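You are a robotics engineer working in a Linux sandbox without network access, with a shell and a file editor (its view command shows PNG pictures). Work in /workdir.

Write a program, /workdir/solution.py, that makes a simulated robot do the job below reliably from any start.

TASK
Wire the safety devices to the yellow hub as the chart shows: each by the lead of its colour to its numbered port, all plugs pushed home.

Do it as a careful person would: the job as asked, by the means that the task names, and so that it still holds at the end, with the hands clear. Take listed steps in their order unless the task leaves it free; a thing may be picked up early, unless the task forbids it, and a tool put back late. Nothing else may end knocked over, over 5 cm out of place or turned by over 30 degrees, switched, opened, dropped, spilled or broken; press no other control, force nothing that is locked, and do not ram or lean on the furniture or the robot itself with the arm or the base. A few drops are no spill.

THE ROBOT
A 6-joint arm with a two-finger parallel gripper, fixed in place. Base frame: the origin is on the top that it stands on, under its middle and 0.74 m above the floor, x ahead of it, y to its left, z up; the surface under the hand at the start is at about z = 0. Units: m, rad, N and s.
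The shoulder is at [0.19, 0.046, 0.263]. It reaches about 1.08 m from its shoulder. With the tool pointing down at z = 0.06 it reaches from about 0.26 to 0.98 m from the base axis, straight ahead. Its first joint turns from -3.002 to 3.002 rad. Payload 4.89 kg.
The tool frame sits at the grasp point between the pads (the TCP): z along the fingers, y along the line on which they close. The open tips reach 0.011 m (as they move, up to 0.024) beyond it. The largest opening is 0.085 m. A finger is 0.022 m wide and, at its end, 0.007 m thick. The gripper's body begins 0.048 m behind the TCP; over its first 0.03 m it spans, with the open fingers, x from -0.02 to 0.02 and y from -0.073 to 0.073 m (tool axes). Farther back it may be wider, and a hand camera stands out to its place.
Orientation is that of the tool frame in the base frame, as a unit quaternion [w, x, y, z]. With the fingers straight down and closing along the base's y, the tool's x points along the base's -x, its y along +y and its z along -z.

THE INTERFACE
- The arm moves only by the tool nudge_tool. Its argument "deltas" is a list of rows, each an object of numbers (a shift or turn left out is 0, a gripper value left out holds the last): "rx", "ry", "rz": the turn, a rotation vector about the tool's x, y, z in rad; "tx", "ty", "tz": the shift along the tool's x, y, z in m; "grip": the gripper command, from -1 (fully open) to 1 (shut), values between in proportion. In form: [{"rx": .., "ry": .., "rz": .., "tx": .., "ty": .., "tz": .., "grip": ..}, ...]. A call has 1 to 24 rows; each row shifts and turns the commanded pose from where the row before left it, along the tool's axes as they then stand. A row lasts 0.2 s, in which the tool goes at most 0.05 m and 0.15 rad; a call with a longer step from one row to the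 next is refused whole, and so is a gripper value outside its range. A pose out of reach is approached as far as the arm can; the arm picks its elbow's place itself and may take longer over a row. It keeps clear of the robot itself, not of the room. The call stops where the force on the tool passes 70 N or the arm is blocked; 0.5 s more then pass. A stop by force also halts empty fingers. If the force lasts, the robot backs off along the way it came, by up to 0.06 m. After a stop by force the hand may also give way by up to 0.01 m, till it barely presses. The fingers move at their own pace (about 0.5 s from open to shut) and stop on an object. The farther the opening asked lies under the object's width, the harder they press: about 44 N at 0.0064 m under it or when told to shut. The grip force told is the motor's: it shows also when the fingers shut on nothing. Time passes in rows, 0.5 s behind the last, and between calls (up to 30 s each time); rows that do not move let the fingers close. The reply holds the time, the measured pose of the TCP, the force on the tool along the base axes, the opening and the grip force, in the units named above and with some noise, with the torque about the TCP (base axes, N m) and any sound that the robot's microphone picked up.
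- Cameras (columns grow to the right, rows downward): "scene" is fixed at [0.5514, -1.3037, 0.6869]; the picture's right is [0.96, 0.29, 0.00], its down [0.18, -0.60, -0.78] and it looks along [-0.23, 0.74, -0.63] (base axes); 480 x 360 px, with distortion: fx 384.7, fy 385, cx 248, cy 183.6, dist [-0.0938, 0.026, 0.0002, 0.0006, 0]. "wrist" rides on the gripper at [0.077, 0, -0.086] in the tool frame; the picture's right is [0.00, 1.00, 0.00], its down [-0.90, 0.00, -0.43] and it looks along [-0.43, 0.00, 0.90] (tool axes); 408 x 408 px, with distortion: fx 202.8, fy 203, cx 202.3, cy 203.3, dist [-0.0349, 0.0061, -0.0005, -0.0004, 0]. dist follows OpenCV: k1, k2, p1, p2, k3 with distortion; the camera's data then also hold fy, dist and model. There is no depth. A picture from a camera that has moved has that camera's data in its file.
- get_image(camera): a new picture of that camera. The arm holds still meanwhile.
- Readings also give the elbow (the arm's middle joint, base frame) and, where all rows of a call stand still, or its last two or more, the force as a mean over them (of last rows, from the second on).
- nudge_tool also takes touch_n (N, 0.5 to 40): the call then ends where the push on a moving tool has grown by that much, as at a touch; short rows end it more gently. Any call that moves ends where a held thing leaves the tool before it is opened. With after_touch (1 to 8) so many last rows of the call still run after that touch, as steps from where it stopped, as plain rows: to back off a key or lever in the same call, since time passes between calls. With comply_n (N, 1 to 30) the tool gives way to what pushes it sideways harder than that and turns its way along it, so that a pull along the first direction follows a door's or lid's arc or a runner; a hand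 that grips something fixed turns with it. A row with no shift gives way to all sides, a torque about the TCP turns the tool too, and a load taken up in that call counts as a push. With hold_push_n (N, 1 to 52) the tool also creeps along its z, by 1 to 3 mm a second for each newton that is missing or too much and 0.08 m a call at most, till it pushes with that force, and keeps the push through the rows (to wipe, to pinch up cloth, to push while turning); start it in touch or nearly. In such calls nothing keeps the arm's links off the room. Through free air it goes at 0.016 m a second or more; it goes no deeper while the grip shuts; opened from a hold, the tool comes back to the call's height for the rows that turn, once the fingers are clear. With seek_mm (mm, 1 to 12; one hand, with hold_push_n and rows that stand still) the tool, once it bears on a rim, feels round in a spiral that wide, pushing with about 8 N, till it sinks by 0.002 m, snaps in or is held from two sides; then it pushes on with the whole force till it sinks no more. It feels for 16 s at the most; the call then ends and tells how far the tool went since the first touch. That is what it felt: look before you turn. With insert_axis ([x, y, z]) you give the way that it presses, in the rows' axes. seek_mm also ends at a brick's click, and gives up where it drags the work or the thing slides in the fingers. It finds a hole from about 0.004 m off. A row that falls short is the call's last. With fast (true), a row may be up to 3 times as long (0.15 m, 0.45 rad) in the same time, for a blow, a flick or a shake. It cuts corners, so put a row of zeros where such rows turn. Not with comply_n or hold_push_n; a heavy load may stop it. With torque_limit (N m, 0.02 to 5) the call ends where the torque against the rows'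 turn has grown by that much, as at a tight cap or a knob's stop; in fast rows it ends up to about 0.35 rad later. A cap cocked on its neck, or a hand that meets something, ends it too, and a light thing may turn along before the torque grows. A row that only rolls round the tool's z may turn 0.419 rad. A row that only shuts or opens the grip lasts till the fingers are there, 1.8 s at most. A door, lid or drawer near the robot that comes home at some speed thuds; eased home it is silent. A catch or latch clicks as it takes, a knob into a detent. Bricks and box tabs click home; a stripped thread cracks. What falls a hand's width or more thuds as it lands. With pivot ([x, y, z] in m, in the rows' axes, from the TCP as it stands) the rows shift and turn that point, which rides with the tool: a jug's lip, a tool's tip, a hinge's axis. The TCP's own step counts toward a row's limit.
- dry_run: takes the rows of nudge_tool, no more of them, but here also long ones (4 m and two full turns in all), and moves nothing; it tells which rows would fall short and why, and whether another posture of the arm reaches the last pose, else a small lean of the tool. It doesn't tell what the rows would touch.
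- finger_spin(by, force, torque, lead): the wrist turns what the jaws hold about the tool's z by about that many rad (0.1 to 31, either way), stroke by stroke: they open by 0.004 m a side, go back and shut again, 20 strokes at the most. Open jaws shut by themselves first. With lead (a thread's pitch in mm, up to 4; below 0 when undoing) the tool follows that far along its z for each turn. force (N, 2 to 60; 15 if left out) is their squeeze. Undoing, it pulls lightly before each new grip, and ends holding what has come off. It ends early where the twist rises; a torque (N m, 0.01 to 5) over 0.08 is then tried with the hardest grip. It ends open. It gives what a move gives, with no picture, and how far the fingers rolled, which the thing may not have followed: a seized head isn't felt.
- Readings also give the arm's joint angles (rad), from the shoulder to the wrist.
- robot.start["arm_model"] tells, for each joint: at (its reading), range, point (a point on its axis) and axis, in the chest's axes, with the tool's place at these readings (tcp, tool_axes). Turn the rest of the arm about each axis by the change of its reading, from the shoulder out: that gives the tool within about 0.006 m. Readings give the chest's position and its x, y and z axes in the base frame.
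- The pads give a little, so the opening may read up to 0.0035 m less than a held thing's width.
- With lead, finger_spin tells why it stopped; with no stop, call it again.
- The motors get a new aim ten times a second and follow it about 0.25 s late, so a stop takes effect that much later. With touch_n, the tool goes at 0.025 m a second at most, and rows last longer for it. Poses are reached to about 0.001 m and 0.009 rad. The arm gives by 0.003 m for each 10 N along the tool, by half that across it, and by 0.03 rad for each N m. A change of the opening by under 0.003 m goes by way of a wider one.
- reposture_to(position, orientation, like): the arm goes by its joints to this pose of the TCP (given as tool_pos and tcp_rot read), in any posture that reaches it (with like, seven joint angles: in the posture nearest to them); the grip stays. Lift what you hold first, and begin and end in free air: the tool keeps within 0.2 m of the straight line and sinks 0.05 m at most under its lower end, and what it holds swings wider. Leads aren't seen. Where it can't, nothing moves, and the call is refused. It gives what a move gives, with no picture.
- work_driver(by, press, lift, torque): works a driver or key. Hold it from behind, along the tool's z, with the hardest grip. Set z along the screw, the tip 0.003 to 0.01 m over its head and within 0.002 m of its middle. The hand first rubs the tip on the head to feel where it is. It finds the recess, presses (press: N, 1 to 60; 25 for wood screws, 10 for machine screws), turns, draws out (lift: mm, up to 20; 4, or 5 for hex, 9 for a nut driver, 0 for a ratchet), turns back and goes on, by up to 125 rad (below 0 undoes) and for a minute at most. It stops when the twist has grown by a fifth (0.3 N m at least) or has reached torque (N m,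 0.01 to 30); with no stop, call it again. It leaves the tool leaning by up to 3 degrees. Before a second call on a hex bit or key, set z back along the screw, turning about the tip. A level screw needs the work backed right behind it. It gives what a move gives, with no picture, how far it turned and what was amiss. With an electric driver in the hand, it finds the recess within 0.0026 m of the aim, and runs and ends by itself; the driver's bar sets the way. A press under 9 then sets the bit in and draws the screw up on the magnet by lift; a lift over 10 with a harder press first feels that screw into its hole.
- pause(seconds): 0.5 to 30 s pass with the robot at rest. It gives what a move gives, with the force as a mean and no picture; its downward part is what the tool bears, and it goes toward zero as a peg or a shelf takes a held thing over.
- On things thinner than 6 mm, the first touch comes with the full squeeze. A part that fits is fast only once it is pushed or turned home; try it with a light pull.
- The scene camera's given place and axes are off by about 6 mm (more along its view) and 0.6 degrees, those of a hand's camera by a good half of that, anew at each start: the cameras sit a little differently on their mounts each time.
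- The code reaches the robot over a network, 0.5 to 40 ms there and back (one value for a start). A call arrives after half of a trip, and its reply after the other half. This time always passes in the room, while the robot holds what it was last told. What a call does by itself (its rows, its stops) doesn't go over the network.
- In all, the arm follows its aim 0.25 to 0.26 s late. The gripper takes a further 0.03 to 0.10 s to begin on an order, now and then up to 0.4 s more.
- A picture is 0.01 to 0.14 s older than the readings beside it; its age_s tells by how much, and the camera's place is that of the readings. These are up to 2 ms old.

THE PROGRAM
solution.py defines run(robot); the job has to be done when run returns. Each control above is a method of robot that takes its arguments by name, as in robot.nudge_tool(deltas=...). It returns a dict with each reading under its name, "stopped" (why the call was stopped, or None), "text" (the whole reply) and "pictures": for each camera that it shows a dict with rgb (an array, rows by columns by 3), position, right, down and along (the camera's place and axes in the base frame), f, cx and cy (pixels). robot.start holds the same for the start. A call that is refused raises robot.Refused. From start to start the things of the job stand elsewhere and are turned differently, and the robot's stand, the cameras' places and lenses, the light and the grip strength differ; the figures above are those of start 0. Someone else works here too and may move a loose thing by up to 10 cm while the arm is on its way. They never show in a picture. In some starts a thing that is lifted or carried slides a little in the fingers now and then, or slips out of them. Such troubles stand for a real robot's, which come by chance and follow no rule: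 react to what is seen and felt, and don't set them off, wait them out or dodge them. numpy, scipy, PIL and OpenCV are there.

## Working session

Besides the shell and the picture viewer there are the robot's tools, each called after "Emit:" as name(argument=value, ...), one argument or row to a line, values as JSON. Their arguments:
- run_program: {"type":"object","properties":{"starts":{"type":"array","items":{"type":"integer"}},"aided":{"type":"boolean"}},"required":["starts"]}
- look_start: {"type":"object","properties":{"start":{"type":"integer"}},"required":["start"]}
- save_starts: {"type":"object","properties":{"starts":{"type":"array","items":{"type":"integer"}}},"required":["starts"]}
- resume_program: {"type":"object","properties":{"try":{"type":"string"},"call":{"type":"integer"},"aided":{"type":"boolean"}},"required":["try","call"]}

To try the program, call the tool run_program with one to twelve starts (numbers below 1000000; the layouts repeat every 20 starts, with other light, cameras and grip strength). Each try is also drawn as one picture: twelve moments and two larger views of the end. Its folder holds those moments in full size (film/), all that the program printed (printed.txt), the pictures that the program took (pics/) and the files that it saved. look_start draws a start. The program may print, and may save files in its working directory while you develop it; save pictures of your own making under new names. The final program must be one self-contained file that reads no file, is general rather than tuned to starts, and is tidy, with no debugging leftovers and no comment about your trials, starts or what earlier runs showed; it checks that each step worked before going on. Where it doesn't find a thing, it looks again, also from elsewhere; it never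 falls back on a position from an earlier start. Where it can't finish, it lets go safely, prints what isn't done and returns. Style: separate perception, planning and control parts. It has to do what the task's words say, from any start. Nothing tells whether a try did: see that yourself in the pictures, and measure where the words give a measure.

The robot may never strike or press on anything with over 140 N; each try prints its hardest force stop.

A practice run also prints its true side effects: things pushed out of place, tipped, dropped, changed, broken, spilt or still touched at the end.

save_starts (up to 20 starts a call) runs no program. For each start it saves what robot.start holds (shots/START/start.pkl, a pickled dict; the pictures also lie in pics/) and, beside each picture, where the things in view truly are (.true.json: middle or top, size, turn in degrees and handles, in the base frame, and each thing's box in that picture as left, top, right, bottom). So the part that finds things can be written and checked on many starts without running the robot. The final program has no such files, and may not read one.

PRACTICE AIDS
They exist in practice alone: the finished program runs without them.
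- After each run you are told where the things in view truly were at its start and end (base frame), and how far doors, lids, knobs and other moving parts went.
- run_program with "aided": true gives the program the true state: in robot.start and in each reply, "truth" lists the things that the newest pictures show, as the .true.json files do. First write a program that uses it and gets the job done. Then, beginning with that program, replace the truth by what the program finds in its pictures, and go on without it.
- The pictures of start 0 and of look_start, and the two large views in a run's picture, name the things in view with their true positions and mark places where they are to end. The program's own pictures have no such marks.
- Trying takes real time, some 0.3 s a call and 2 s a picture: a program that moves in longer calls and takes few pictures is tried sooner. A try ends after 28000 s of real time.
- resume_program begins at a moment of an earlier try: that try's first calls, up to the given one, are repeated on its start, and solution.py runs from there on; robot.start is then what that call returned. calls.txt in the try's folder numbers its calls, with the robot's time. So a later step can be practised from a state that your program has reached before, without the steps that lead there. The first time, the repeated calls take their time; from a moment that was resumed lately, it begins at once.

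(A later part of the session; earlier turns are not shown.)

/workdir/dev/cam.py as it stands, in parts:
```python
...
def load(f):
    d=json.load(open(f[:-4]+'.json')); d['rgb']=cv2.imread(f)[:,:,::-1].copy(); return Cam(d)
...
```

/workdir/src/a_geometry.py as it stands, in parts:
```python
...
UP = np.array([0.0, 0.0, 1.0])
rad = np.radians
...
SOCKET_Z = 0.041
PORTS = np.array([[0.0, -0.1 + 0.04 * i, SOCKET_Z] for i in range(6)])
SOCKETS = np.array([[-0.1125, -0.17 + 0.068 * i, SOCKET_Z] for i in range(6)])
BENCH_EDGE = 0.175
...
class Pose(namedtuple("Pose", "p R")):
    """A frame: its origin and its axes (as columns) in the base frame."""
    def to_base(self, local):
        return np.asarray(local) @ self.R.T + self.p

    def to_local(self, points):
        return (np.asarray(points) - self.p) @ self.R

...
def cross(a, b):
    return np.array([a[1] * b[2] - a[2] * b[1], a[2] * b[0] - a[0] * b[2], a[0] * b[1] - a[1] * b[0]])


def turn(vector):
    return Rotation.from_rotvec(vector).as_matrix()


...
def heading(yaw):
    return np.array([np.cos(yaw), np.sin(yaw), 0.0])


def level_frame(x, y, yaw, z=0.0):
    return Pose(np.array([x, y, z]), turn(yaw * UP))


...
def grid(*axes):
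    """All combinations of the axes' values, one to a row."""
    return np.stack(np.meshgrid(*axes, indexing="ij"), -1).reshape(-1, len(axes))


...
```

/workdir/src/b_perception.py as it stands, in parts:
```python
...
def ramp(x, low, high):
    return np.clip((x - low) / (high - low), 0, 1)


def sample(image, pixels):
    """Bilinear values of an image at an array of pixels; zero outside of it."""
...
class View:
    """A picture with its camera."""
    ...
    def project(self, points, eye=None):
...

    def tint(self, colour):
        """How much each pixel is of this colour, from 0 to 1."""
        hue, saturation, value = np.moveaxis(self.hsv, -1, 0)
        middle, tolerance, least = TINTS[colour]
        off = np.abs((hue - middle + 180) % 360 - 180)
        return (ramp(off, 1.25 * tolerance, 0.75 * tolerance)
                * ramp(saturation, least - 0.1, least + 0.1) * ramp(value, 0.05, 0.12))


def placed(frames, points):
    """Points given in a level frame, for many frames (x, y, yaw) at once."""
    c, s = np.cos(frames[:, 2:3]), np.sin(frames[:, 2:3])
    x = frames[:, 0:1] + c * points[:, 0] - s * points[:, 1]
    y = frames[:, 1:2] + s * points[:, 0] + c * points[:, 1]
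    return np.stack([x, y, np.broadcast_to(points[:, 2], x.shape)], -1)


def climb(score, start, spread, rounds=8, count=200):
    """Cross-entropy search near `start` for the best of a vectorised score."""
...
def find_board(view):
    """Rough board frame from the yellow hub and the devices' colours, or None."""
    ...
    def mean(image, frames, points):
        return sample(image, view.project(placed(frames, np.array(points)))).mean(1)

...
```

View /workdir/tmp/a.png

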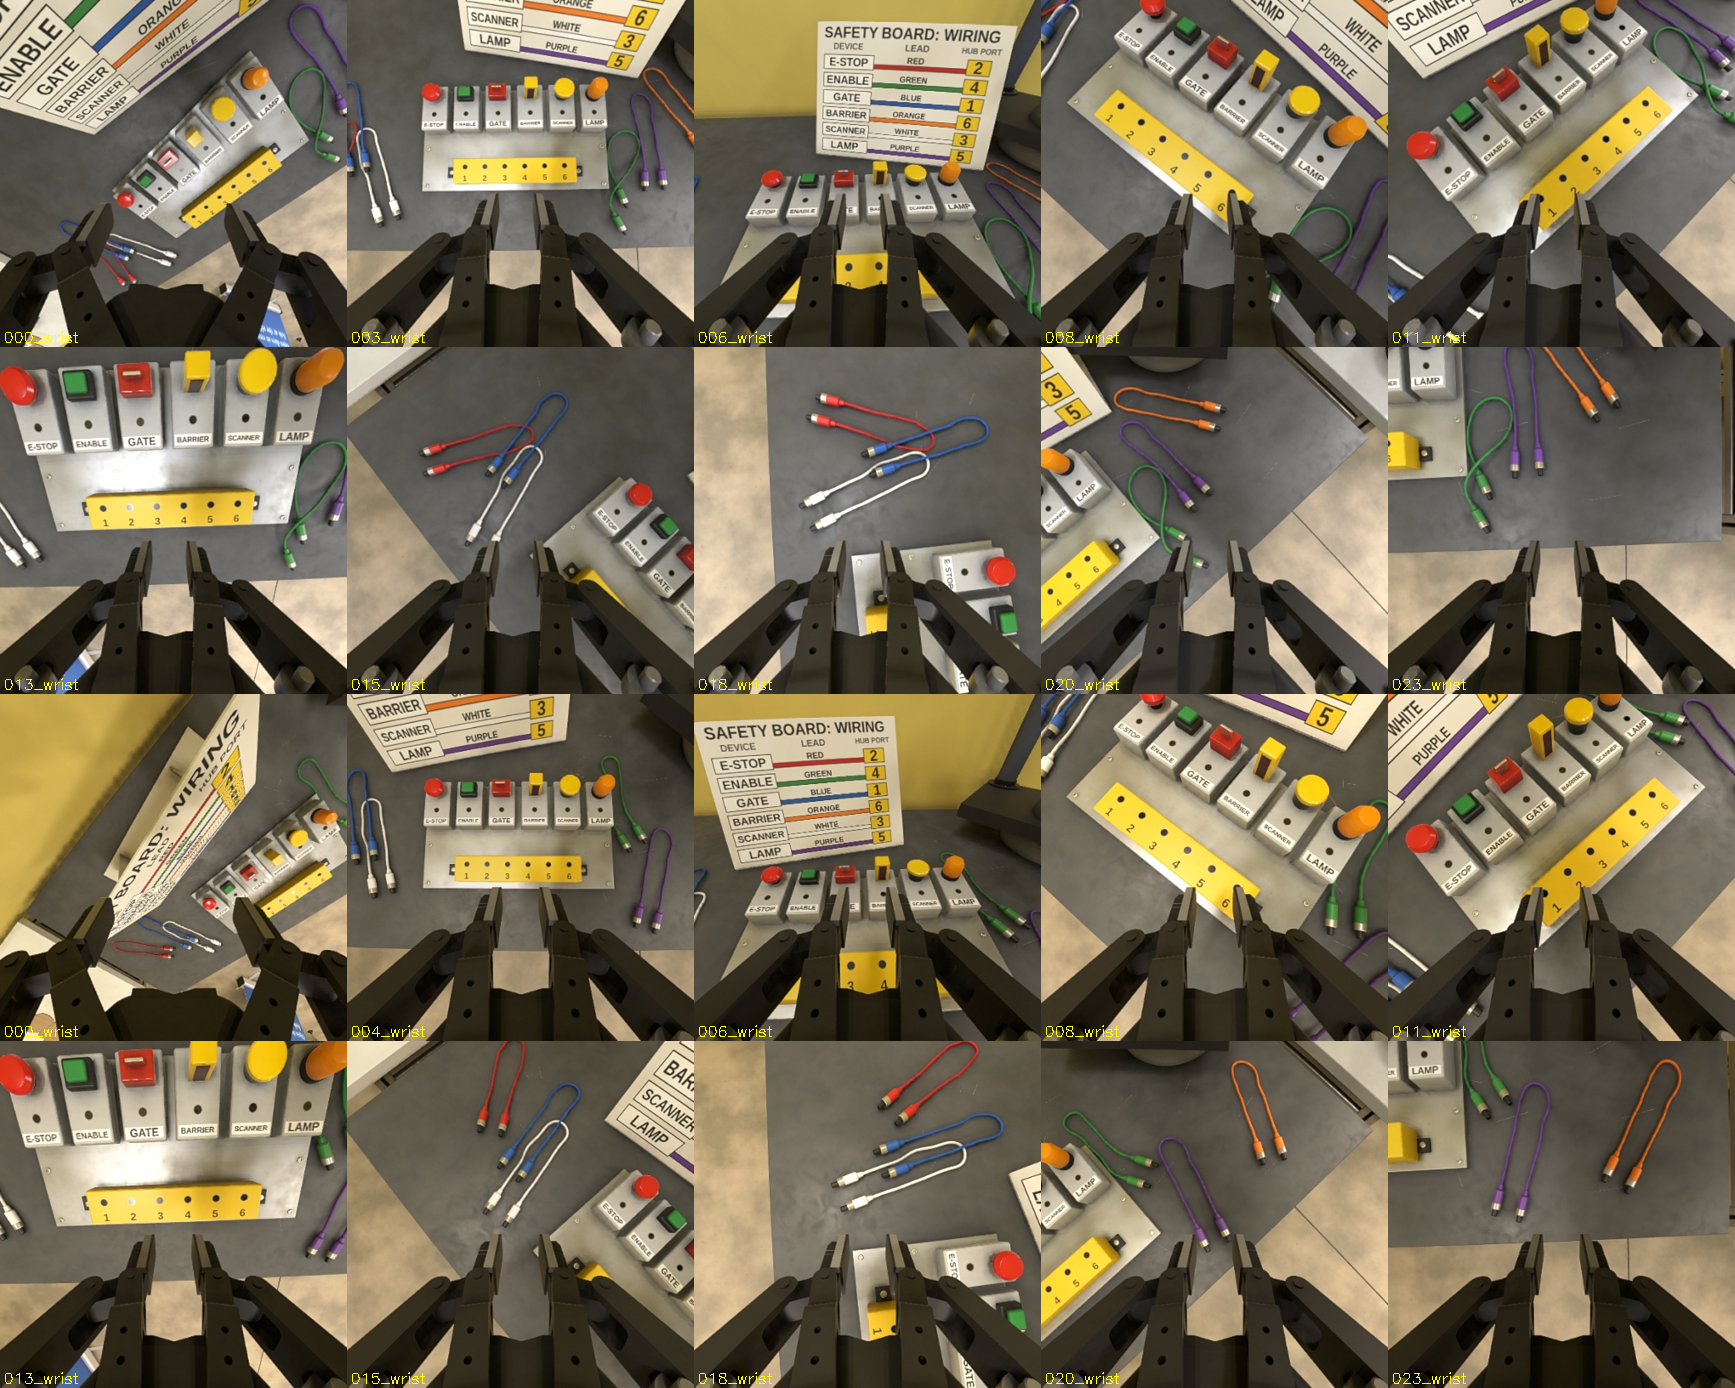

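View /workdir/tmp/b.png

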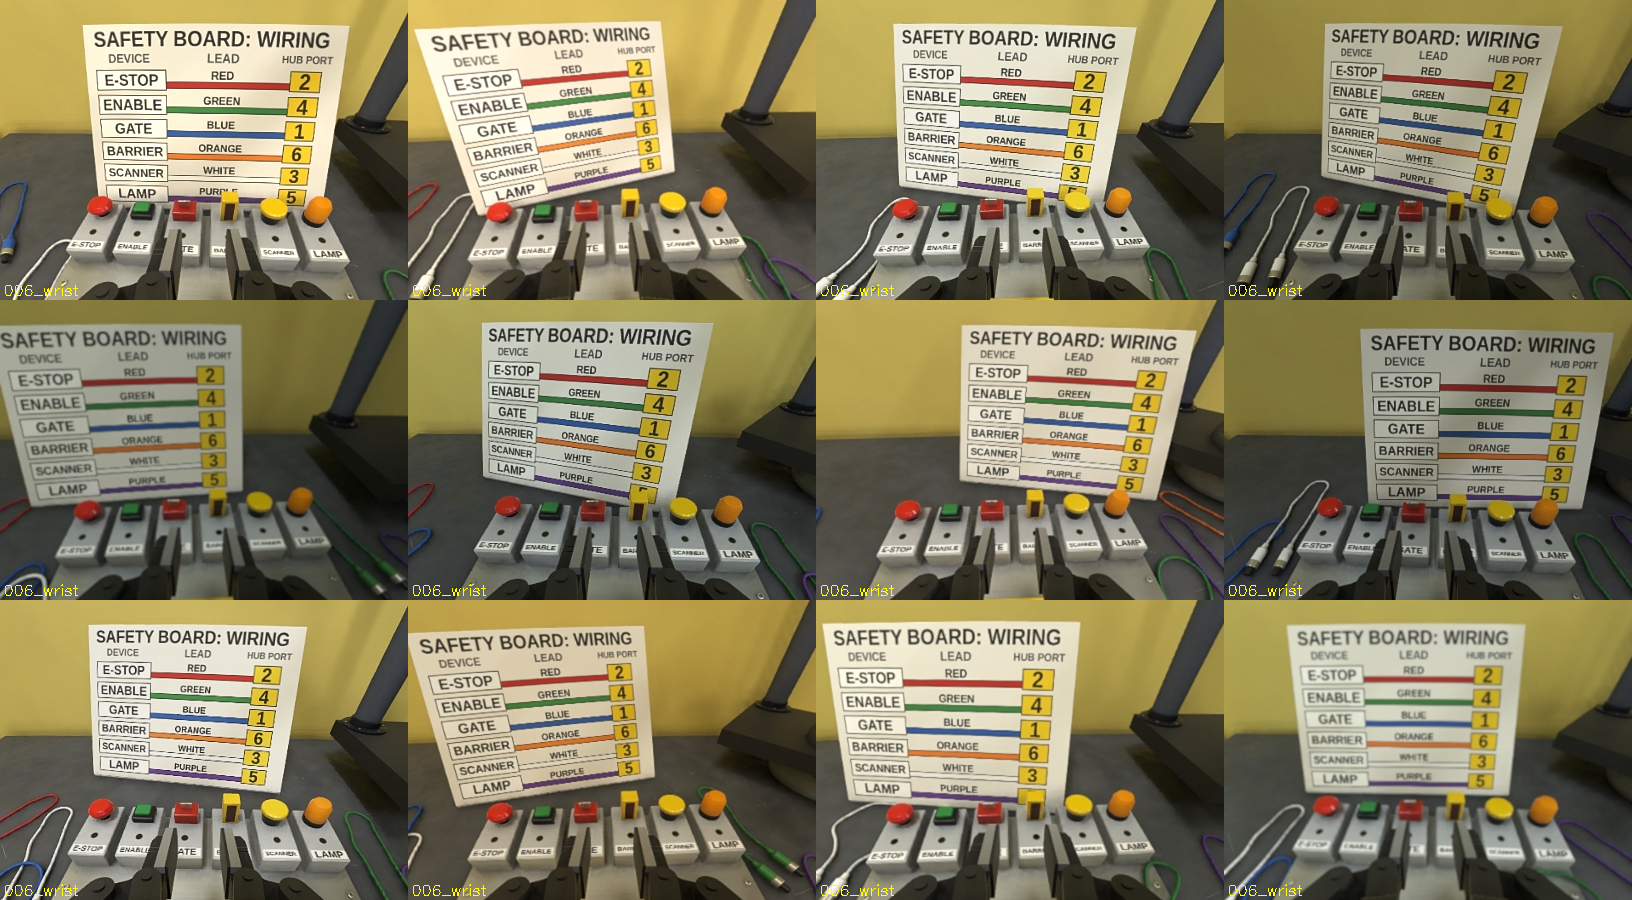

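```bash
cd /workdir; cat > dev/lib.py <<'E'
import glob,pickle,json,time,sys,os
exec(''.join(open(f).read() for f in sorted(glob.glob('/workdir/src/[a-e]_*.py'))))
np.set_printoptions(precision=4,suppress=True,linewidth=200)
def survey(s,run='009'):
    out={}
    for f in sorted(glob.glob(f'/workdir/runs/{run}_start{s}/*.pkl')):
        d=pickle.load(open(f,'rb')); v=View(d['pic']); v.truth=d['truth']; v.tool=Pose(*d['tool']); out[d['name']]=v
    return out
def png(f):
    d=json.load(open(f[:-4]+'.json')); d['rgb']=cv2.imread(f)[:,:,::-1].copy(); return View(d)
def bgr(a,k=1):
    a=np.clip(np.asarray(a,np.float32)*255,0,255).astype(np.uint8)
    a=cv2.cvtColor(a,cv2.COLOR_GRAY2BGR) if a.ndim==2 else np.ascontiguousarray(a[:,:,::-1])
    return cv2.resize(a,None,fx=k,fy=k,interpolation=cv2.INTER_CUBIC) if k!=1 else a
def sheet(out,ims,cols):
    h=max(i.shape[0] for i in ims); w=max(i.shape[1] for i in ims); M=np.zeros((-(-len(ims)//cols)*h,cols*w,3),np.uint8)
    for k,i in enumerate(ims): M[k//cols*h:k//cols*h+i.shape[0],k%cols*w:k%cols*w+i.shape[1]]=i
    cv2.imwrite(out,M)
E
cat >> src/b_perception.py <<'E'

def flattened(view, frame, xs, ys, z=0.0):
    """The picture laid out on a plane of the frame: rows along xs, columns along ys."""
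    points = frame.to_base(grid(xs, ys, [z])).reshape(len(xs), len(ys), 3)
    return sample(view.rgb, view.project(points))


def socket_map(view, board, us, vs):
    """How much each spot of the sockets' plane looks like a socket: an even disc in an even ring."""
    flat = flattened(view, board, us, vs, SOCKET_Z)
    radius = np.linalg.norm(grid(np.arange(-8, 9), np.arange(-8, 9)), axis=1).reshape(17, 17)
    means, spread = [], 0
    for weights in (ramp(radius, 5, 4), ramp(radius, 5, 6) * ramp(radius, 8.5, 7.5)):
        kernel = (weights / weights.sum()).astype(np.float32)
        means.append(cv2.filter2D(flat, -1, kernel))
        spread += np.sqrt(np.abs(cv2.filter2D(flat ** 2, -1, kernel) - means[-1] ** 2).sum(2))
    contrast = np.linalg.norm(means[0] - means[1], axis=2)
    return contrast / (spread + 0.3 * contrast + 0.1)


def snap_to_sockets(view, board):
    """The board frame near a rough one that puts the twelve sockets on what looks like them."""
    us, vs = np.arange(-0.17, 0.06, 0.001), np.arange(-0.23, 0.23, 0.001)
    likeness = cv2.GaussianBlur(socket_map(view, board, us, vs) ** 2, (0, 0), 1.5)
    shifts = grid(np.arange(-0.024, 0.024, 0.002), np.arange(-0.024, 0.024, 0.002), rad(np.arange(-8, 8.1, 0.5)))
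    spots = placed(shifts, np.vstack([PORTS, SOCKETS]))
    u, v, yaw = shifts[np.argmax(sample(likeness, (spots[..., 1::-1] - [vs[0], us[0]]) * 1000).sum(1))]
    return level_frame(*board.to_base([u, v, 0])[:2], board.yaw + yaw)


def sight_socket(view, board, socket, reach):
    """The pixel of a socket within `reach` of where it is expected, or None."""
    steps = np.arange(-reach - 0.009, reach + 0.0091, 0.001)
    likeness = socket_map(view, board, socket[0] + steps, socket[1] + steps)[8:-8, 8:-8]
    i, j = np.unravel_index(np.argmax(likeness), likeness.shape)
    if likeness[i, j] < 0.6 or min(i, j) == 0 or max(i, j) == len(likeness) - 1:
        return None
    weights = np.maximum(likeness - 0.6 * likeness[i, j], 0).ravel()
    spots = grid(steps[8:-8], steps[8:-8], [0])
    weights *= np.linalg.norm(spots[:, :2] - steps[[i + 8, j + 8]], axis=1) < 0.004
    pixel = view.project(board.to_base(socket + weights @ spots / weights.sum()))
    return pixel if view.is_open(pixel) else None


def remounted(eye, mount):
    """A hand camera's given frame, corrected for how it really sits (shift and turn)."""
    return Pose(eye.to_base(mount[:3]), eye.R @ turn(mount[3:]))


def calibrate(views, board):
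    """The exact board frame and the hand camera's mount, from the sockets in several views."""
    given = [view.eye for view in views]
    sockets = np.vstack([PORTS, SOCKETS])
    doubt = np.array([0.02, 0.02, 0.1, 0.001] + [0.004] * 3 + [0.007] * 3)
    start = np.array([*board.p[:2], board.yaw] + [0.0] * 7)
    fit = start
    for reach in (0.011, 0.004):
        sightings = [(k, socket, sight_socket(view, board, socket, reach))
                     for k, view in enumerate(views) for socket in sockets]
        sightings = [s for s in sightings if s[2] is not None]

        def misfit(x):
            frame, eyes = level_frame(*x[:4]), [remounted(eye, x[4:]) for eye in given]
            errors = [views[k].project(frame.to_base(socket), eyes[k]) - pixel
                      for k, socket, pixel in sightings]
            return np.r_[np.ravel(errors), 0.3 * (x - start) / doubt]

        for scale in (2.0, 0.5):
            fit = least_squares(misfit, fit, loss="cauchy", f_scale=scale, x_scale=doubt).x
        board = level_frame(*fit[:4])
        for view, eye in zip(views, given):
            view.eye = remounted(eye, fit[4:])
    agreeing = np.sum(np.linalg.norm(misfit(fit)[:-len(fit)].reshape(-1, 2), axis=1) < 1.2)
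    return board, fit[4:], agreeing / (len(sockets) * len(views))

E
python3 - <<'E'
s=open('/workdir/src/b_perception.py').read()
s=s.replace('''    def tint(self''','''    def is_open(self, pixels):
        """Whether pixels of a hand camera lie in the picture and clear of the hand."""
        right, down = np.moveaxis((pixels - self.centre) / self.focal, -1, 0)
        inside = ((pixels > 2) & (pixels < np.array(self.rgb.shape[1::-1]) - 3)).all(-1)
        return inside & (down < 0.07 + np.maximum(0, 0.55 * (np.abs(right) - 0.22)))

    def tint(self''')
open('/workdir/src/b_perception.py','w').write(s)
E
cat > tmp/t.py <<'E'
exec(open('/workdir/dev/lib.py').read())
out={}; res={}
for s in range(12):
    V=survey(s); t=time.time()
    b=snap_to_sockets(V['over'],find_board(V['over']))
    vs=[V[k] for k in('over','cal1','cal2','cal3')]
    b2,m,q=calibrate(vs,b)
    print(s,(b2.p-b.p)*1000,np.degrees([b.yaw,b2.yaw]),m[:3]*1000,np.degrees(m[3:]),round(q,2),round(time.time()-t,1))
    out[s]=(tuple(b2),m)
    for k,so in enumerate(np.vstack([PORTS,SOCKETS])):
        for v in vs:
            p=sight_socket(v,b2,so,0.004)
            if p is not None: res.setdefault(k,[]).append(p-v.project(b2.to_base(so)))
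for k in res: print(k,len(res[k]),np.mean(res[k],0),np.std(res[k],0))
pickle.dump(out,open('/workdir/dev/cal009.pkl','wb'))
E
python3 tmp/t.py
```

```text
0 [-2.0033  0.7852  0.0515] [-0.2338  0.0688] [-0.0103  0.8542  1.5292] [0.3789 0.0337 0.0413] 0.96 1.0
1 [1.9422 2.5345 0.0191] [0.093  0.1383] [ 2.5203  3.4517 -4.9065] [0.0499 0.0912 0.1048] 0.96 1.0
2 [-0.976  -1.1895 -0.1975] [ 0.028  -0.2417] [-1.2564  1.1978 -3.1695] [ 0.3157 -0.101   0.1371] 0.96 0.9
3 [-1.7347  1.3425 -0.0917] [45.3177 45.489 ] [ 1.5593  2.2718 -3.008 ] [ 0.1909  0.1614 -0.3178] 0.96 0.9
4 [-0.8003  1.2846 -0.5597] [-0.2836 -0.2383] [-1.6247  0.6322 -5.4849] [ 0.1402  0.5743 -0.1994] 0.96 0.9
5 [ 2.1991 -1.707  -0.3522] [45.4128 45.0024] [-1.9572  1.9687  2.3376] [ 0.2079 -0.1526  0.2459] 0.96 1.0
6 [-2.6641  0.2586 -0.6023] [44.9884 45.2212] [  2.7087  -0.6577 -10.9887] [-0.0889  0.0677 -0.1229] 0.96 0.9
7 [-5.0097 -0.5885  0.0762] [44.8957 45.3065] [ 2.1923 -0.0366 -2.6565] [ 0.5319  0.2395 -0.3559] 0.96 1.0
8 [-1.3054  3.9755  0.1371] [-0.4562 -0.1132] [ 1.6541  0.4776 -2.1763] [ 0.1979  0.2738 -0.0421] 0.94 0.9
9 [ 0.6812 -1.4301 -0.039 ] [45.3241 45.2561] [ 0.026   1.5194 -2.387 ] [ 0.3152 -0.1907 -0.029 ] 0.96 1.0
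10 [ 1.8191 -0.5622  0.1427] [0.3013 0.2011] [-1.9557  3.6128  1.6019] [ 0.2798  0.2385 -0.1587] 0.96 0.9
11 [ 4.1591 -0.2706  0.0194] [44.3451 45.0847] [-2.9061  5.3071 -3.6052] [ 0.3275 -0.1264 -0.4045] 0.96 1.0
0 36 [-0.5806  0.0415] [0.2044 0.1767]
1 48 [-0.2627  0.2663] [0.1652 0.3503]
2 48 [-0.105  0.315] [0.1131 0.2314]
3 48 [0.0802 0.2639] [0.1091 0.1544]
4 48 [0.334  0.2993] [0.1522 0.2771]
5 36 [0.5834 0.0822] [0.2327 0.2043]
6 48 [ 0.7196 -0.1738] [0.1798 0.2324]
7 48 [ 0.4107 -0.1339] [0.1257 0.1386]
8 48 [ 0.1121 -0.129 ] [0.1398 0.1194]
9 48 [-0.1381 -0.1084] [0.1398 0.1045]
10 48 [-0.3679 -0.146 ] [0.1199 0.1094]
11 48 [-0.5647 -0.2099] [0.1828 0.1527]
```

```bash
cd /workdir; cat > tmp/t.py <<'E'
exec(open('/workdir/dev/lib.py').read())
cal=pickle.load(open('/workdir/dev/cal009.pkl','rb')); D=[]
for s in range(12):
    V=survey(s); b=Pose(*cal[s][0]); m=cal[s][1]
    for k in('over','cal1','cal2','cal3','chart','far','far2','near','near2'):
        v=V[k]; g=v.eye; v.eye=remounted(g,m)
        o=[(i,sight_socket(v,b,so,0.004)) for i,so in enumerate(np.vstack([PORTS,SOCKETS])) if v.is_open(v.project(b.to_base(so)))]
        o=[x for x in o if x[1] is not None]
        if o: D.append((s,v,g,np.array([x[0] for x in o]),np.array([x[1] for x in o])))
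x0=np.r_[0.04,0.068,-0.1125,0.041,0.041,0,np.concatenate([np.r_[cal[s][0][0][:2],Pose(*cal[s][0]).yaw,cal[s][1]] for s in range(12)])]
def f(x):
    S=np.array([[0,(i-2.5)*x[0],x[3]] for i in range(6)]+[[x[2],(i-2.5)*x[1]+x[5],x[4]] for i in range(6)]); r=[]
    for s,v,g,I,P in D:
        y=x[6+9*s:15+9*s]; r.append((v.project(level_frame(*y[:3]).to_base(S[I]),remounted(g,y[3:]))-P).ravel())
    return np.r_[np.concatenate(r),np.concatenate([0.3*x[9+9*s:15+9*s]/([0.004]*3+[0.007]*3) for s in range(12)])]
r=least_squares(f,x0,loss='cauchy',f_scale=0.4,x_scale=np.r_[[0.001]*6,[0.001,0.001,0.005,0.001,0.001,0.001,0.003,0.003,0.003]*12],max_nfev=15)
print(r.x[:6]*1000,np.median(abs(r.fun)),r.fun.std())
for s in range(12): y=r.x[6+9*s:15+9*s]; print(y[:2],np.degrees(y[2]).round(2),y[3:6]*1000,np.degrees(y[6:]))
E
time python3 tmp/t.py
```

```text
[  40.0061   67.0232 -112.0173   40.8934   40.8296    0.024 ] 0.06413603641360055 0.1147375361231508
[ 0.2904 -0.5082] -0.05 [-0.1433 -1.4194  3.4256] [ 0.0937 -0.0232  0.1459]
[ 0.2936 -0.5107] -0.04 [ 2.3399  1.3765 -2.8509] [-0.1689  0.0517  0.2489]
[ 0.2433 -0.5109] -0.05 [-1.3074 -0.8217 -1.4433] [ 0.0992 -0.0329 -0.039 ]
[ 0.5653 -0.1533] 45.0 [ 1.4079  0.0023 -1.3334] [-0.09   -0.0083  0.1048]
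[ 0.292  -0.5086] 0.05 [-1.1641 -1.5604 -4.0234] [-0.0978  0.5995 -0.4903]
[ 0.5658 -0.153 ] 45.08 [-1.6401 -0.057   4.0156] [ 0.0023 -0.198   0.1489]
[ 0.5684 -0.1529] 45.03 [ 2.5838 -2.8573 -9.5349] [-0.3294  0.0146  0.0494]
[ 0.5677 -0.1561] 45.02 [ 2.1688 -2.1129 -0.7861] [ 0.299   0.144  -0.1067]
[ 0.2934 -0.51  ] -0.02 [ 2.3762 -1.5568 -0.2808] [-0.0431  0.1444 -0.1652]
[ 0.5687 -0.1553] 44.98 [-0.1702 -0.5847 -0.3356] [ 0.1016 -0.2538  0.2146]
[ 0.2893 -0.5099] 0.04 [-2.3342  1.3393  3.6067] [ 0.0107  0.2468 -0.0003]
[ 0.5686 -0.1551] 45.02 [-2.7986  3.2363 -1.8215] [ 0.0956 -0.1569 -0.3548]
real	0m13.215s
user	0m14.070s
sys	0m0.346s
```

```bash
cd /workdir; sed -i 's/\[-0.1125, -0.17 + 0.068 \* i, SOCKET_Z\]/[-0.112, -0.1675 + 0.067 * i, SOCKET_Z]/' src/a_geometry.py
cat > tmp/t.py <<'E'
exec(open('/workdir/dev/lib.py').read())
out={}
for s in range(12):
    V=survey(s); b=snap_to_sockets(V['over'],find_board(V['over']))
    b2,m,q=calibrate([V[k] for k in('over','cal1','cal2','cal3')],b); out[s]=(tuple(b2),m); print(s,b2.p,np.degrees(b2.yaw).round(2),m[:3]*1000,q)
pickle.dump(out,open('/workdir/dev/cal009.pkl','wb'))
open('/workdir/dev/lib.py','a').write('''
def surveyed(s):
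    V=survey(s); b,m=pickle.load(open('/workdir/dev/cal009.pkl','rb'))[s]
    for v in V.values(): v.eye=remounted(v.eye,m)
    return V,Pose(*b)
''')
exec(open('/workdir/dev/lib.py').read())
C={8:[(89,25),(307,27),(280,193),(94,174)],9:[None,(644-408,26),(655-408,177),(457-408,206)],11:[(1286-1224,25),(1525-1224,24),(1510-1224,197),(1305-1224,196)],6:[(962-816,25),(1196-816,31),(1170-816,202),(960-816,180)]}
Vs={s:surveyed(s) for s in C}
def fr(x,y,yaw,lean):
    n=heading(yaw)*np.cos(lean)+UP*np.sin(lean); up=UP*np.cos(lean)-heading(yaw)*np.sin(lean)
    return Pose(np.array([x,y,0]),np.column_stack([cross(up,n),up,n]))
def f(x):
    r=[]
    for k,s in enumerate(C):
        F=fr(*x[3+3*k:6+3*k],x[0]); P=F.to_base([[-x[1]/2,x[2],0],[x[1]/2,x[2],0],[x[1]/2,0,0],[-x[1]/2,0,0]])
        r+=[Vs[s][0]['chart'].project(p)-c for p,c in zip(P,C[s]) if c]
    return np.ravel(r)
r=least_squares(f,np.r_[0.3,0.4,0.28,np.concatenate([np.r_[Vs[s][1].to_base([-0.25,0,0])[:2],Vs[s][1].yaw] for s in C])]); print(r.x,r.fun.round(1))
ims=[]
for k,s in enumerate(C):
    F=fr(*r.x[3+3*k:6+3*k],r.x[0]); im=flattened(Vs[s][0]['chart'],F,np.arange(-0.22,0.22,0.0005),np.arange(0.3,-0.02,-0.0005)); ims.append(bgr(im.transpose(1,0,2)))
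sheet('tmp/a.png',ims,2)
sheet('tmp/b.png',[bgr(surveyed(s)[0][k].rgb[:260]**0.55,2) for s in (0,9) for k in ('chart','near')],2)
E
python3 tmp/t.py
```

```text
0 [ 0.2903 -0.5085  0.0001] -0.23 [-0.3243 -1.5089  3.282 ] 0.9583333333333334
1 [ 0.2936 -0.5107  0.    ] -0.05 [ 2.2571  1.2541 -3.0505] 0.9583333333333334
2 [ 0.2433 -0.5107 -0.0002] 0.02 [-0.9968 -1.0285 -1.3993] 0.9583333333333334
3 [ 0.5649 -0.1529 -0.0001] 45.36 [ 1.9336  0.009  -1.276 ] 0.9583333333333334
4 [ 0.292  -0.5089 -0.0006] -0.15 [-1.7093 -1.5253 -3.5607] 0.9583333333333334
5 [ 0.566  -0.1531 -0.0004] 44.94 [-1.9212 -0.2527  4.1421] 0.9583333333333334
6 [ 0.5682 -0.1527 -0.0007] 45.24 [ 2.8005 -2.9598 -8.9384] 0.9583333333333334
7 [ 0.5675 -0.1559 -0.    ] 45.26 [ 2.4562 -2.3604 -0.933 ] 0.9583333333333334
8 [ 0.2933 -0.5099  0.0001] 0.09 [ 2.1307 -1.6221 -0.4131] 0.9583333333333334
9 [ 0.5686 -0.1551 -0.0001] 45.15 [ 0.0293 -0.7267 -0.4933] 0.9583333333333334
10 [ 0.2893 -0.5095  0.0001] 0.27 [-2.0463  1.2868  3.3895] 0.9583333333333334
11 [ 0.5685 -0.155  -0.0001] 45.13 [-2.6823  3.1248 -1.8264] 0.9583333333333334
[ 0.5661  0.4353  0.314   0.001  -0.5683 -0.1214  0.4423 -0.4131  0.9754  0.4345 -0.3649  0.8245  0.3203 -0.2566  0.6376] [ 1.4 -0.4 -0.7  0.5  1.1 -0.3 -2.   0.1 -0.1 -0.   1.6 -1.  -1.3 -0.6  0.   0.2  0.   0.7  1.6 -0.8 -1.7 -1.1  1.6 -0.3  2.5 -0.3 -6.1 -1.3  1.5  4.7]
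```

View /workdir/tmp/a.png

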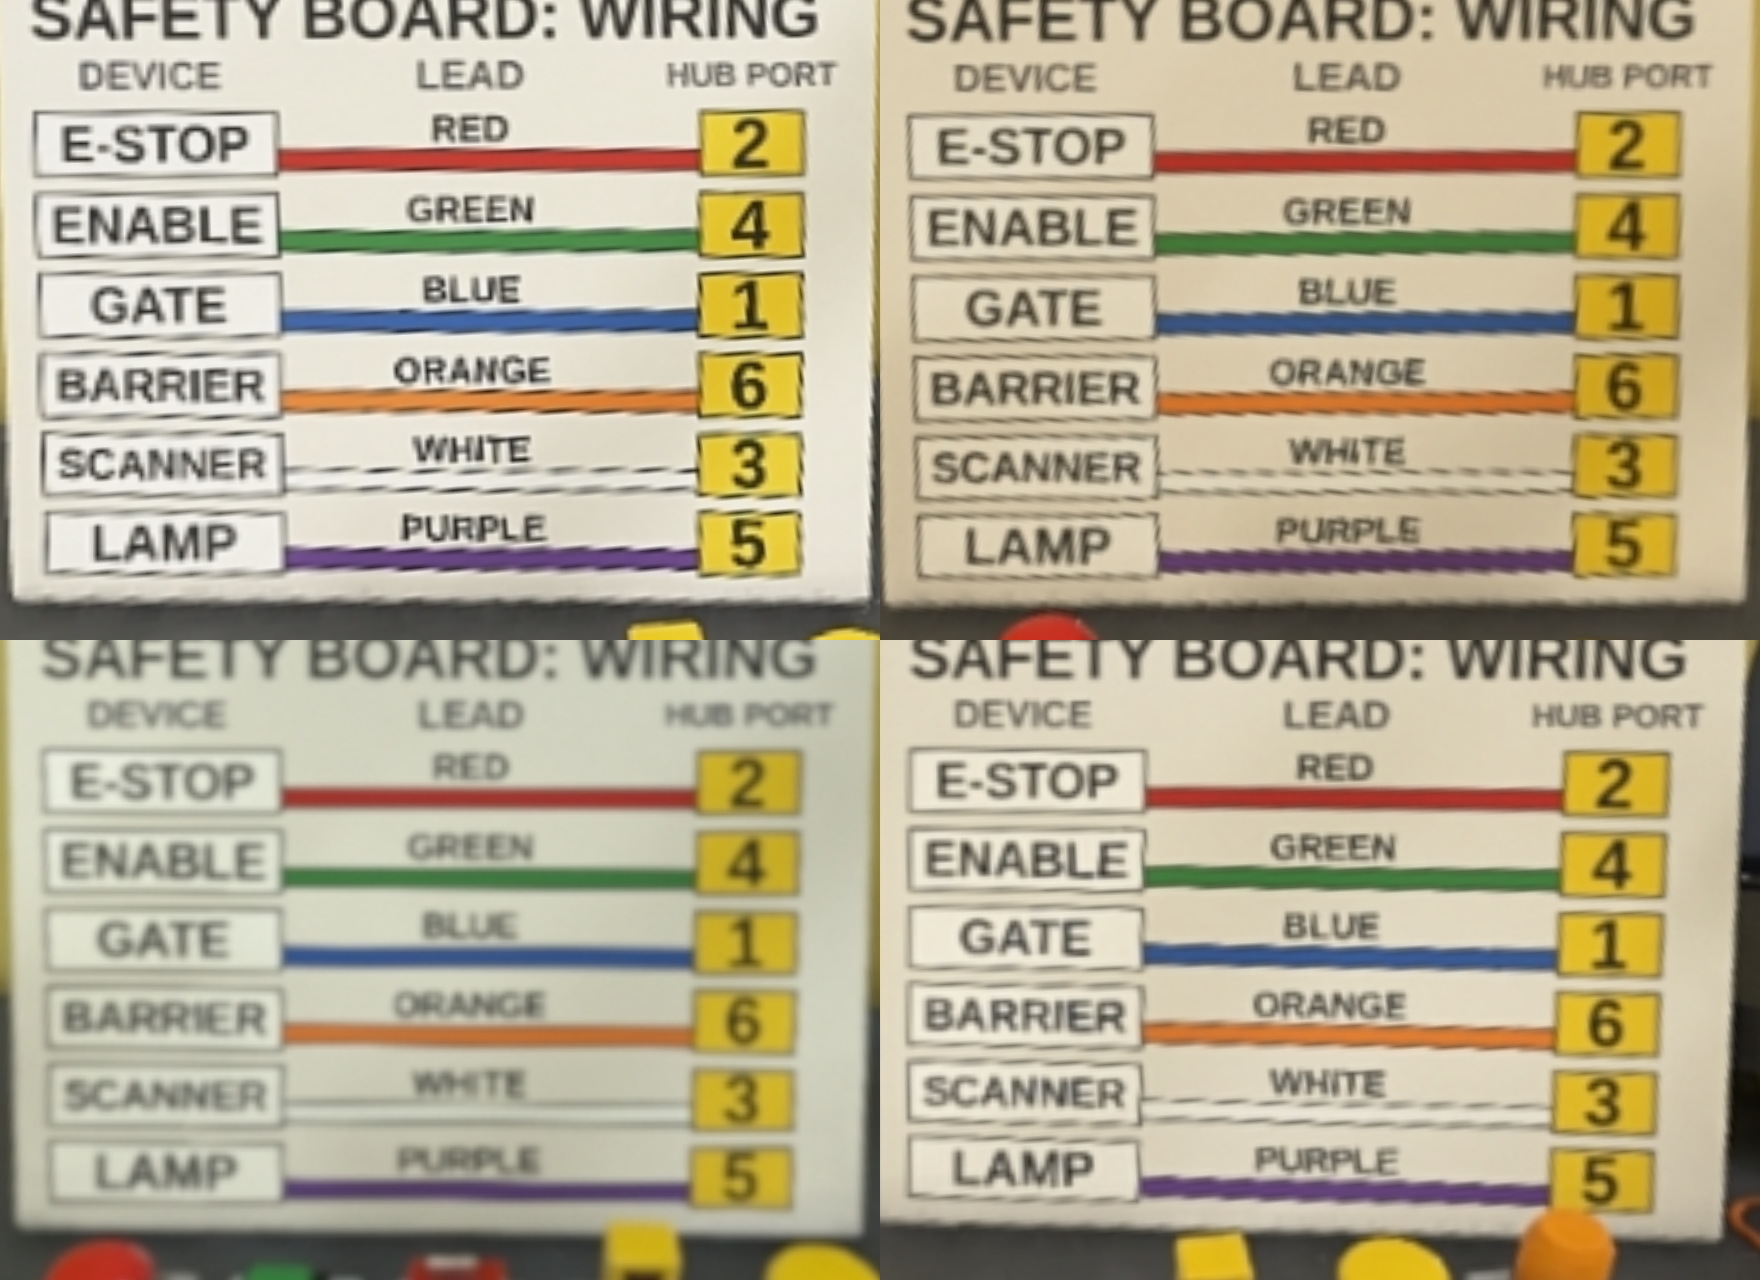

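View /workdir/tmp/b.png

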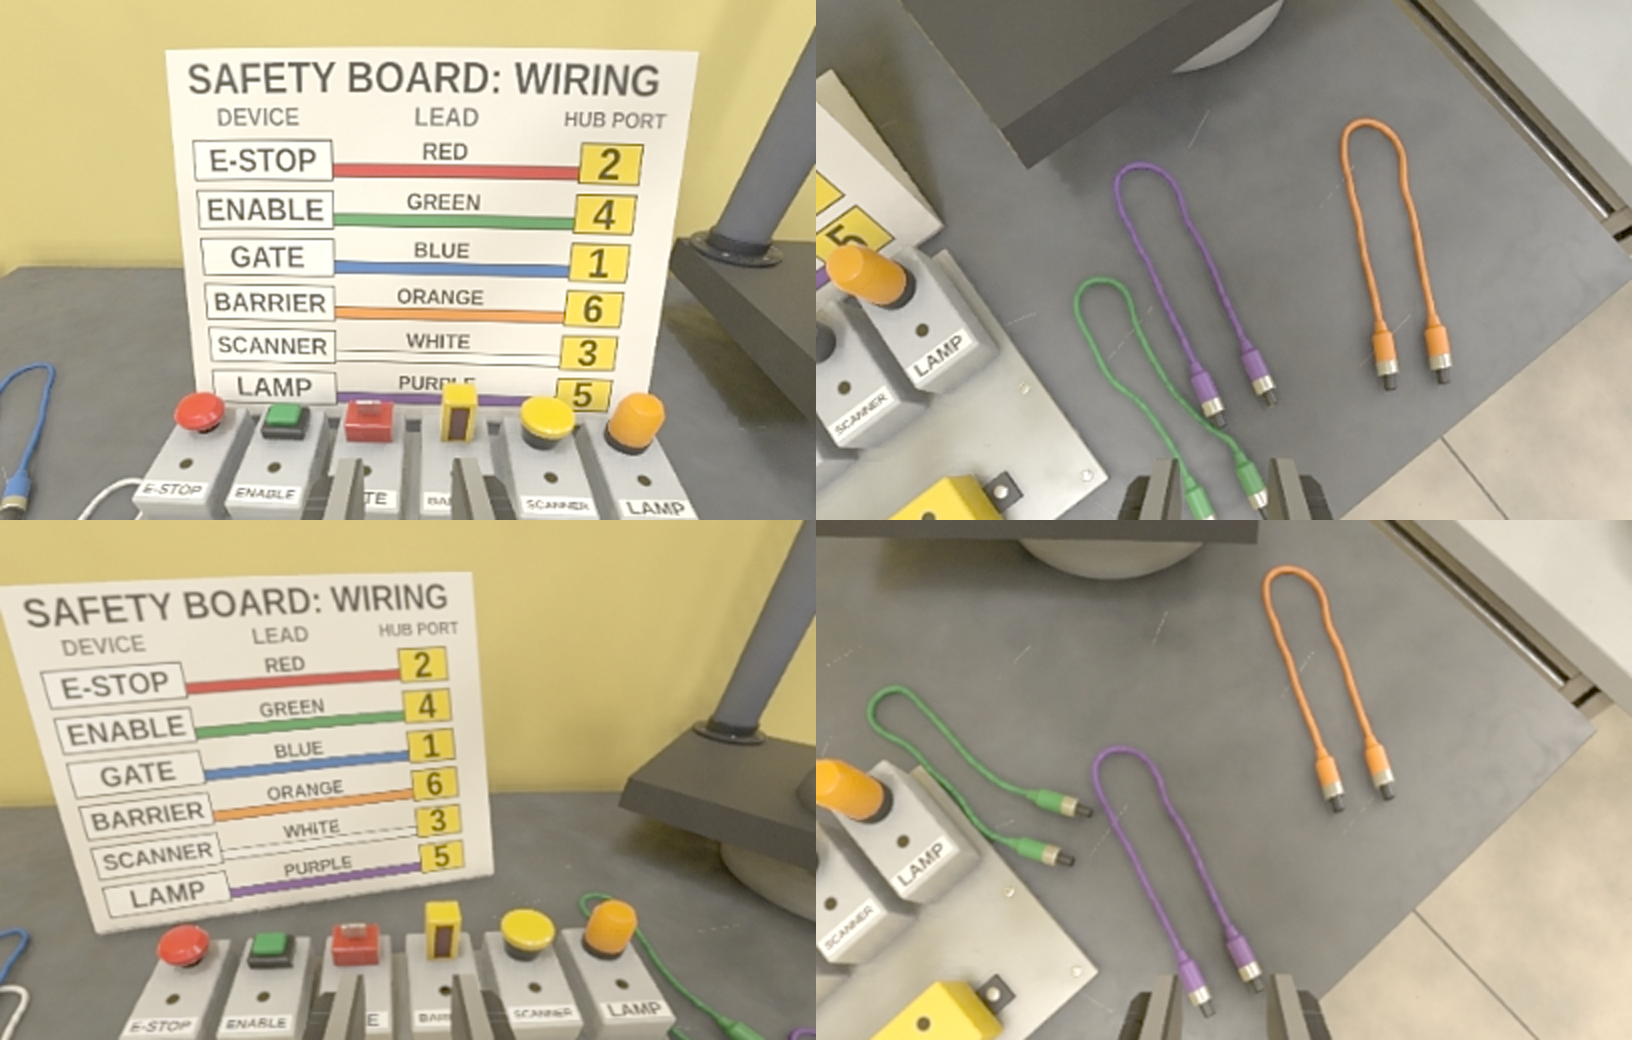

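```bash
cd /workdir; cat >> src/b_perception.py <<'E'

# ---- The chart -----------------------------------------------------------------------

# Chart frame: origin in the middle of its lower edge, x to the reader's right, y up its face.
CHART_LEAN, CHART_WIDTH, CHART_HEIGHT = 0.566, 0.435, 0.314
CHART_ROWS = 0.227 - 0.04 * np.arange(6)
NAME_COLUMN, PORT_COLUMN, STRIPE_DROP = -0.143, 0.154, 0.008
DEVICES = ("E-STOP", "ENABLE", "GATE", "BARRIER", "SCANNER", "LAMP")
COLOURS = ("red", "orange", "green", "blue", "purple", "white")

Lead = namedtuple("Lead", "colour device port")


def chart_frame(x, y, yaw, lean=CHART_LEAN, z=0.0):
    face = heading(yaw) * np.cos(lean) + UP * np.sin(lean)
    right = heading(yaw + np.pi / 2)
    return Pose(np.array([x, y, z]), np.column_stack([right, cross(face, right), face]))


def find_chart(view, board):
    """The chart's frame from its column of yellow boxes and its stripes, or None."""
    def on_rows(xs, drops):
        points = grid(xs, np.add.outer(CHART_ROWS, drops).ravel(), [0])
        return chart_frame(0, 0, 0).to_base(points)

    boxes = on_rows(PORT_COLUMN + np.array([-0.02, 0.02]), [-0.01, 0, 0.01])
    stripes = on_rows([-0.072, -0.02, 0.04, 0.12], [-STRIPE_DROP])
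    paper = np.vstack([on_rows([-0.065, 0.12], [0.003, 0.019]), on_rows([-0.092, -0.19, 0.19], [0]),
                       on_rows(PORT_COLUMN + np.array([-0.015, 0.015]), [0.02])])
    maps = [view.tint("yellow"), ramp(view.hsv[..., 1], 0.3, 0.55), ramp(view.hsv[..., 2], 0.1, 0.3)]

    def scorer(blur):
        yellow, vivid, lit = (cv2.GaussianBlur(m, (0, 0), blur) for m in maps)
        parts = ((yellow, boxes), (vivid * (1 - yellow), stripes), (lit * (1 - vivid), paper))
        return lambda frames: sum(sample(image, view.project(placed(frames, points))).mean(1)
                                  for image, points in parts)

    places = grid(np.arange(-0.42, -0.17, 0.01), np.arange(-0.2, 0.2, 0.01), rad(np.arange(-36, 37, 4)))
    frames = np.c_[board.to_base(places * [1, 1, 0])[:, :2], places[:, 2] + board.yaw]
    scores = np.concatenate(list(map(scorer(2.0), np.array_split(frames, 10))))
    fits = [climb(scorer(0.8), frames[i], [0.005, 0.005, 0.03]) for i in np.argsort(-scores)[:4]]
    best, quality = max(fits, key=lambda fit: fit[1])
    return chart_frame(*best) if quality > 2.0 else None


def lettering(text, width, height):
    """A blurred picture of the text that fills the given size, with a margin."""
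    image = np.zeros((120, 80 * len(text) + 60), np.uint8)
    cv2.putText(image, text, (20, 95), cv2.FONT_HERSHEY_SIMPLEX, 3, 255, 12)
    x, y, w, h = cv2.boundingRect(image)
    ink = cv2.resize(image[y:y + h, x:x + w], (width, height), interpolation=cv2.INTER_AREA)
    return cv2.GaussianBlur(np.pad(ink, 3).astype(np.float32), (0, 0), 1.3)


def read_column(view, chart, column, half_width, texts, sizes):
    """Which text stands in which row, and by how much that beats the next best reading."""
    xs = column + np.arange(-half_width, half_width, 0.001)
    fits = np.zeros((len(CHART_ROWS), len(texts)))
    for i, row in enumerate(CHART_ROWS):
        cell = flattened(view, chart, xs, row - np.arange(-0.018, 0.018, 0.001))[..., 0].T
        ink = cv2.GaussianBlur(-cell, (0, 0), 0.8)
        for j, text in enumerate(texts):
            fits[i, j] = max(cv2.matchTemplate(ink, lettering(text, *size), cv2.TM_CCOEFF_NORMED).max()
                             for size in sizes(text))
    orders = np.array(list(itertools.permutations(range(len(texts)))))
    totals = fits[np.arange(len(texts)), orders].sum(1)
    first, second = np.argsort(-totals)[:2]
    return orders[first], totals[first] - totals[second]


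def read_chart(view, chart):
    """The leads that the chart lists, and how sure the reading is."""
    devices, device_margin = read_column(
        view, chart, NAME_COLUMN, 0.062, DEVICES,
        lambda text: [(int(len(text) * pitch), 17) for pitch in np.arange(13.5, 18.6, 0.5) if len(text) * pitch < 116])
    ports, port_margin = read_column(
        view, chart, PORT_COLUMN, 0.02, "123456", lambda text: [(w, h) for w in (14, 16) for h in (22, 24)])
    stripes = grid(CHART_ROWS - STRIPE_DROP, np.linspace(-0.07, 0.12, 20), [0])[:, [1, 0, 2]]
    pixels = view.project(chart.to_base(stripes)).reshape(6, -1, 2)
    shares = [sample(view.tint(colour), pixels).mean(1) for colour in COLOURS[:-1]]
    _, colours = linear_sum_assignment(np.column_stack(shares + [1 - sum(shares)]), maximize=True)
    leads = [Lead(COLOURS[c], int(d), int(p)) for c, d, p in zip(colours, devices, ports)]
    return leads, min(device_margin, port_margin)

E
cat > tmp/t.py <<'E'
exec(open('/workdir/dev/lib.py').read())
def ray(v,px):
    n=cv2.undistortPoints(np.array([[px]],float),np.array([[v.focal[0],0,v.centre[0]],[0,v.focal[1],v.centre[1]],[0,0,1]]),v.distortion).ravel(); return v.eye.R@np.r_[n,1]
def onz(v,px,z): r=ray(v,px); return v.eye.p+r*(z-v.eye.p[2])/r[2]
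V,b=surveyed(0); print(onz(V['near'],(92,65),.1),[onz(V['near'],(104.5,84),z) for z in(.04,.05,.06,.07)],onz(V['chart'],(338,119),.1),onz(V['chart'],(367,125),.11))
print('bench corner',b.to_local(onz(V['near'],(406,130),0)),b.to_local(onz(V['near'],(295,3),0)),b.to_local(onz(V['chart'],(10,133),0)))
V,b=surveyed(9); print(onz(V['chart'],(314,131.5),.1),[onz(V['near'],(221,11.5),z) for z in(.04,.05,.06)]); print(b.to_local(onz(V['near'],(390,103),0)))
V,b=surveyed(6);print([b.to_local(onz(V['far'],p,0)) for p in((0,57),(100,0),(0,118))])
for s in range(12):
    V,b=surveyed(s); t=time.time(); c=find_chart(V['chart'],b); t1=time.time()-t
    v=V['chart']
    print(s,b.to_local(c.p),np.degrees(c.yaw-np.pi/2-b.yaw).round(),[f'{l.colour[:2]}{l.device}{l.port+1}' for l in read_chart(v,c)[0]],read_column(v,c,PORT_COLUMN, 0.02, "123456", lambda text: [(w, h) for w in (14, 16) for h in (22, 24)])[1].round(2),read_chart(v,c)[1].round(2),round(t1,1))
E
python3 tmp/t.py
```

```text
[ 0.1474 -0.2133  0.1   ] [array([ 0.1215, -0.213 ,  0.04  ]), array([ 0.1308, -0.2134,  0.05  ]), array([ 0.14  , -0.2137,  0.06  ]), array([ 0.1493, -0.2141,  0.07  ])] [-0.1175 -0.2149  0.1   ] [-0.0636 -0.1829  0.11  ]
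bench corner [ 0.1637  0.6472 -0.0001] [-0.1308  0.6561 -0.0001] [-0.5189 -0.6484 -0.0001]
[ 0.1597 -0.2121  0.1   ] [array([0.1178, 0.1309, 0.04  ]), array([0.13  , 0.1305, 0.05  ]), array([0.1421, 0.13  , 0.06  ])]
[0.1761 0.6504 0.0001]
[array([ 0.1241, -0.7041,  0.0007]), array([-0.0827, -0.6774,  0.0007]), array([ 0.1887, -0.6064,  0.0007])]
0 [-0.2061  0.0035 -0.0001] -0.0 ['re02', 'gr14', 'bl21', 'or36', 'wh43', 'pu55'] 0.17 0.17 0.2
1 [-0.2627 -0.039  -0.    ] 16.0 ['re02', 'gr14', 'bl21', 'or36', 'wh43', 'pu55'] 0.16 0.16 0.2
2 [-0.2348 -0.0378  0.0002] -13.0 ['re02', 'gr14', 'bl21', 'or36', 'wh43', 'pu55'] 0.1 0.1 0.2
3 [-0.2492 -0.0516  0.0001] -14.0 ['re02', 'gr14', 'bl21', 'or36', 'wh43', 'pu55'] 0.2 0.2 0.2
4 [-0.2384 -0.111   0.0006] 3.0 ['re02', 'gr14', 'bl21', 'or36', 'wh43', 'pu55'] 0.11 0.11 0.2
5 [-0.2502 -0.1033  0.0004] -14.0 ['re02', 'gr14', 'bl21', 'or36', 'wh43', 'pu55'] 0.16 0.16 0.2
6 [-0.2597  0.0924  0.0007] -11.0 ['re02', 'gr14', 'bl21', 'or36', 'wh43', 'pu55'] 0.17 0.17 0.2
7 [-0.2237  0.0886  0.    ] 2.0 ['re02', 'gr14', 'bl21', 'or36', 'wh43', 'pu55'] 0.18 0.18 0.2
8 [-0.2945 -0.0568 -0.0001] -7.0 ['re02', 'gr14', 'bl21', 'or36', 'wh43', 'pu55'] 0.21 0.21 0.2
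9 [-0.2716 -0.0926  0.0001] 11.0 ['re02', 'gr14', 'bl21', 'or36', 'wh43', 'pu55'] 0.13 0.13 0.2
10 [-0.2207 -0.1165 -0.0001] -7.0 ['re02', 'gr14', 'bl21', 'or36', 'wh43', 'pu55'] 0.1 0.1 0.2
11 [-0.2518 -0.0551  0.0001] 1.0 ['re02', 'gr14', 'bl21', 'or36', 'wh43', 'pu55'] 0.11 0.11 0.3
```

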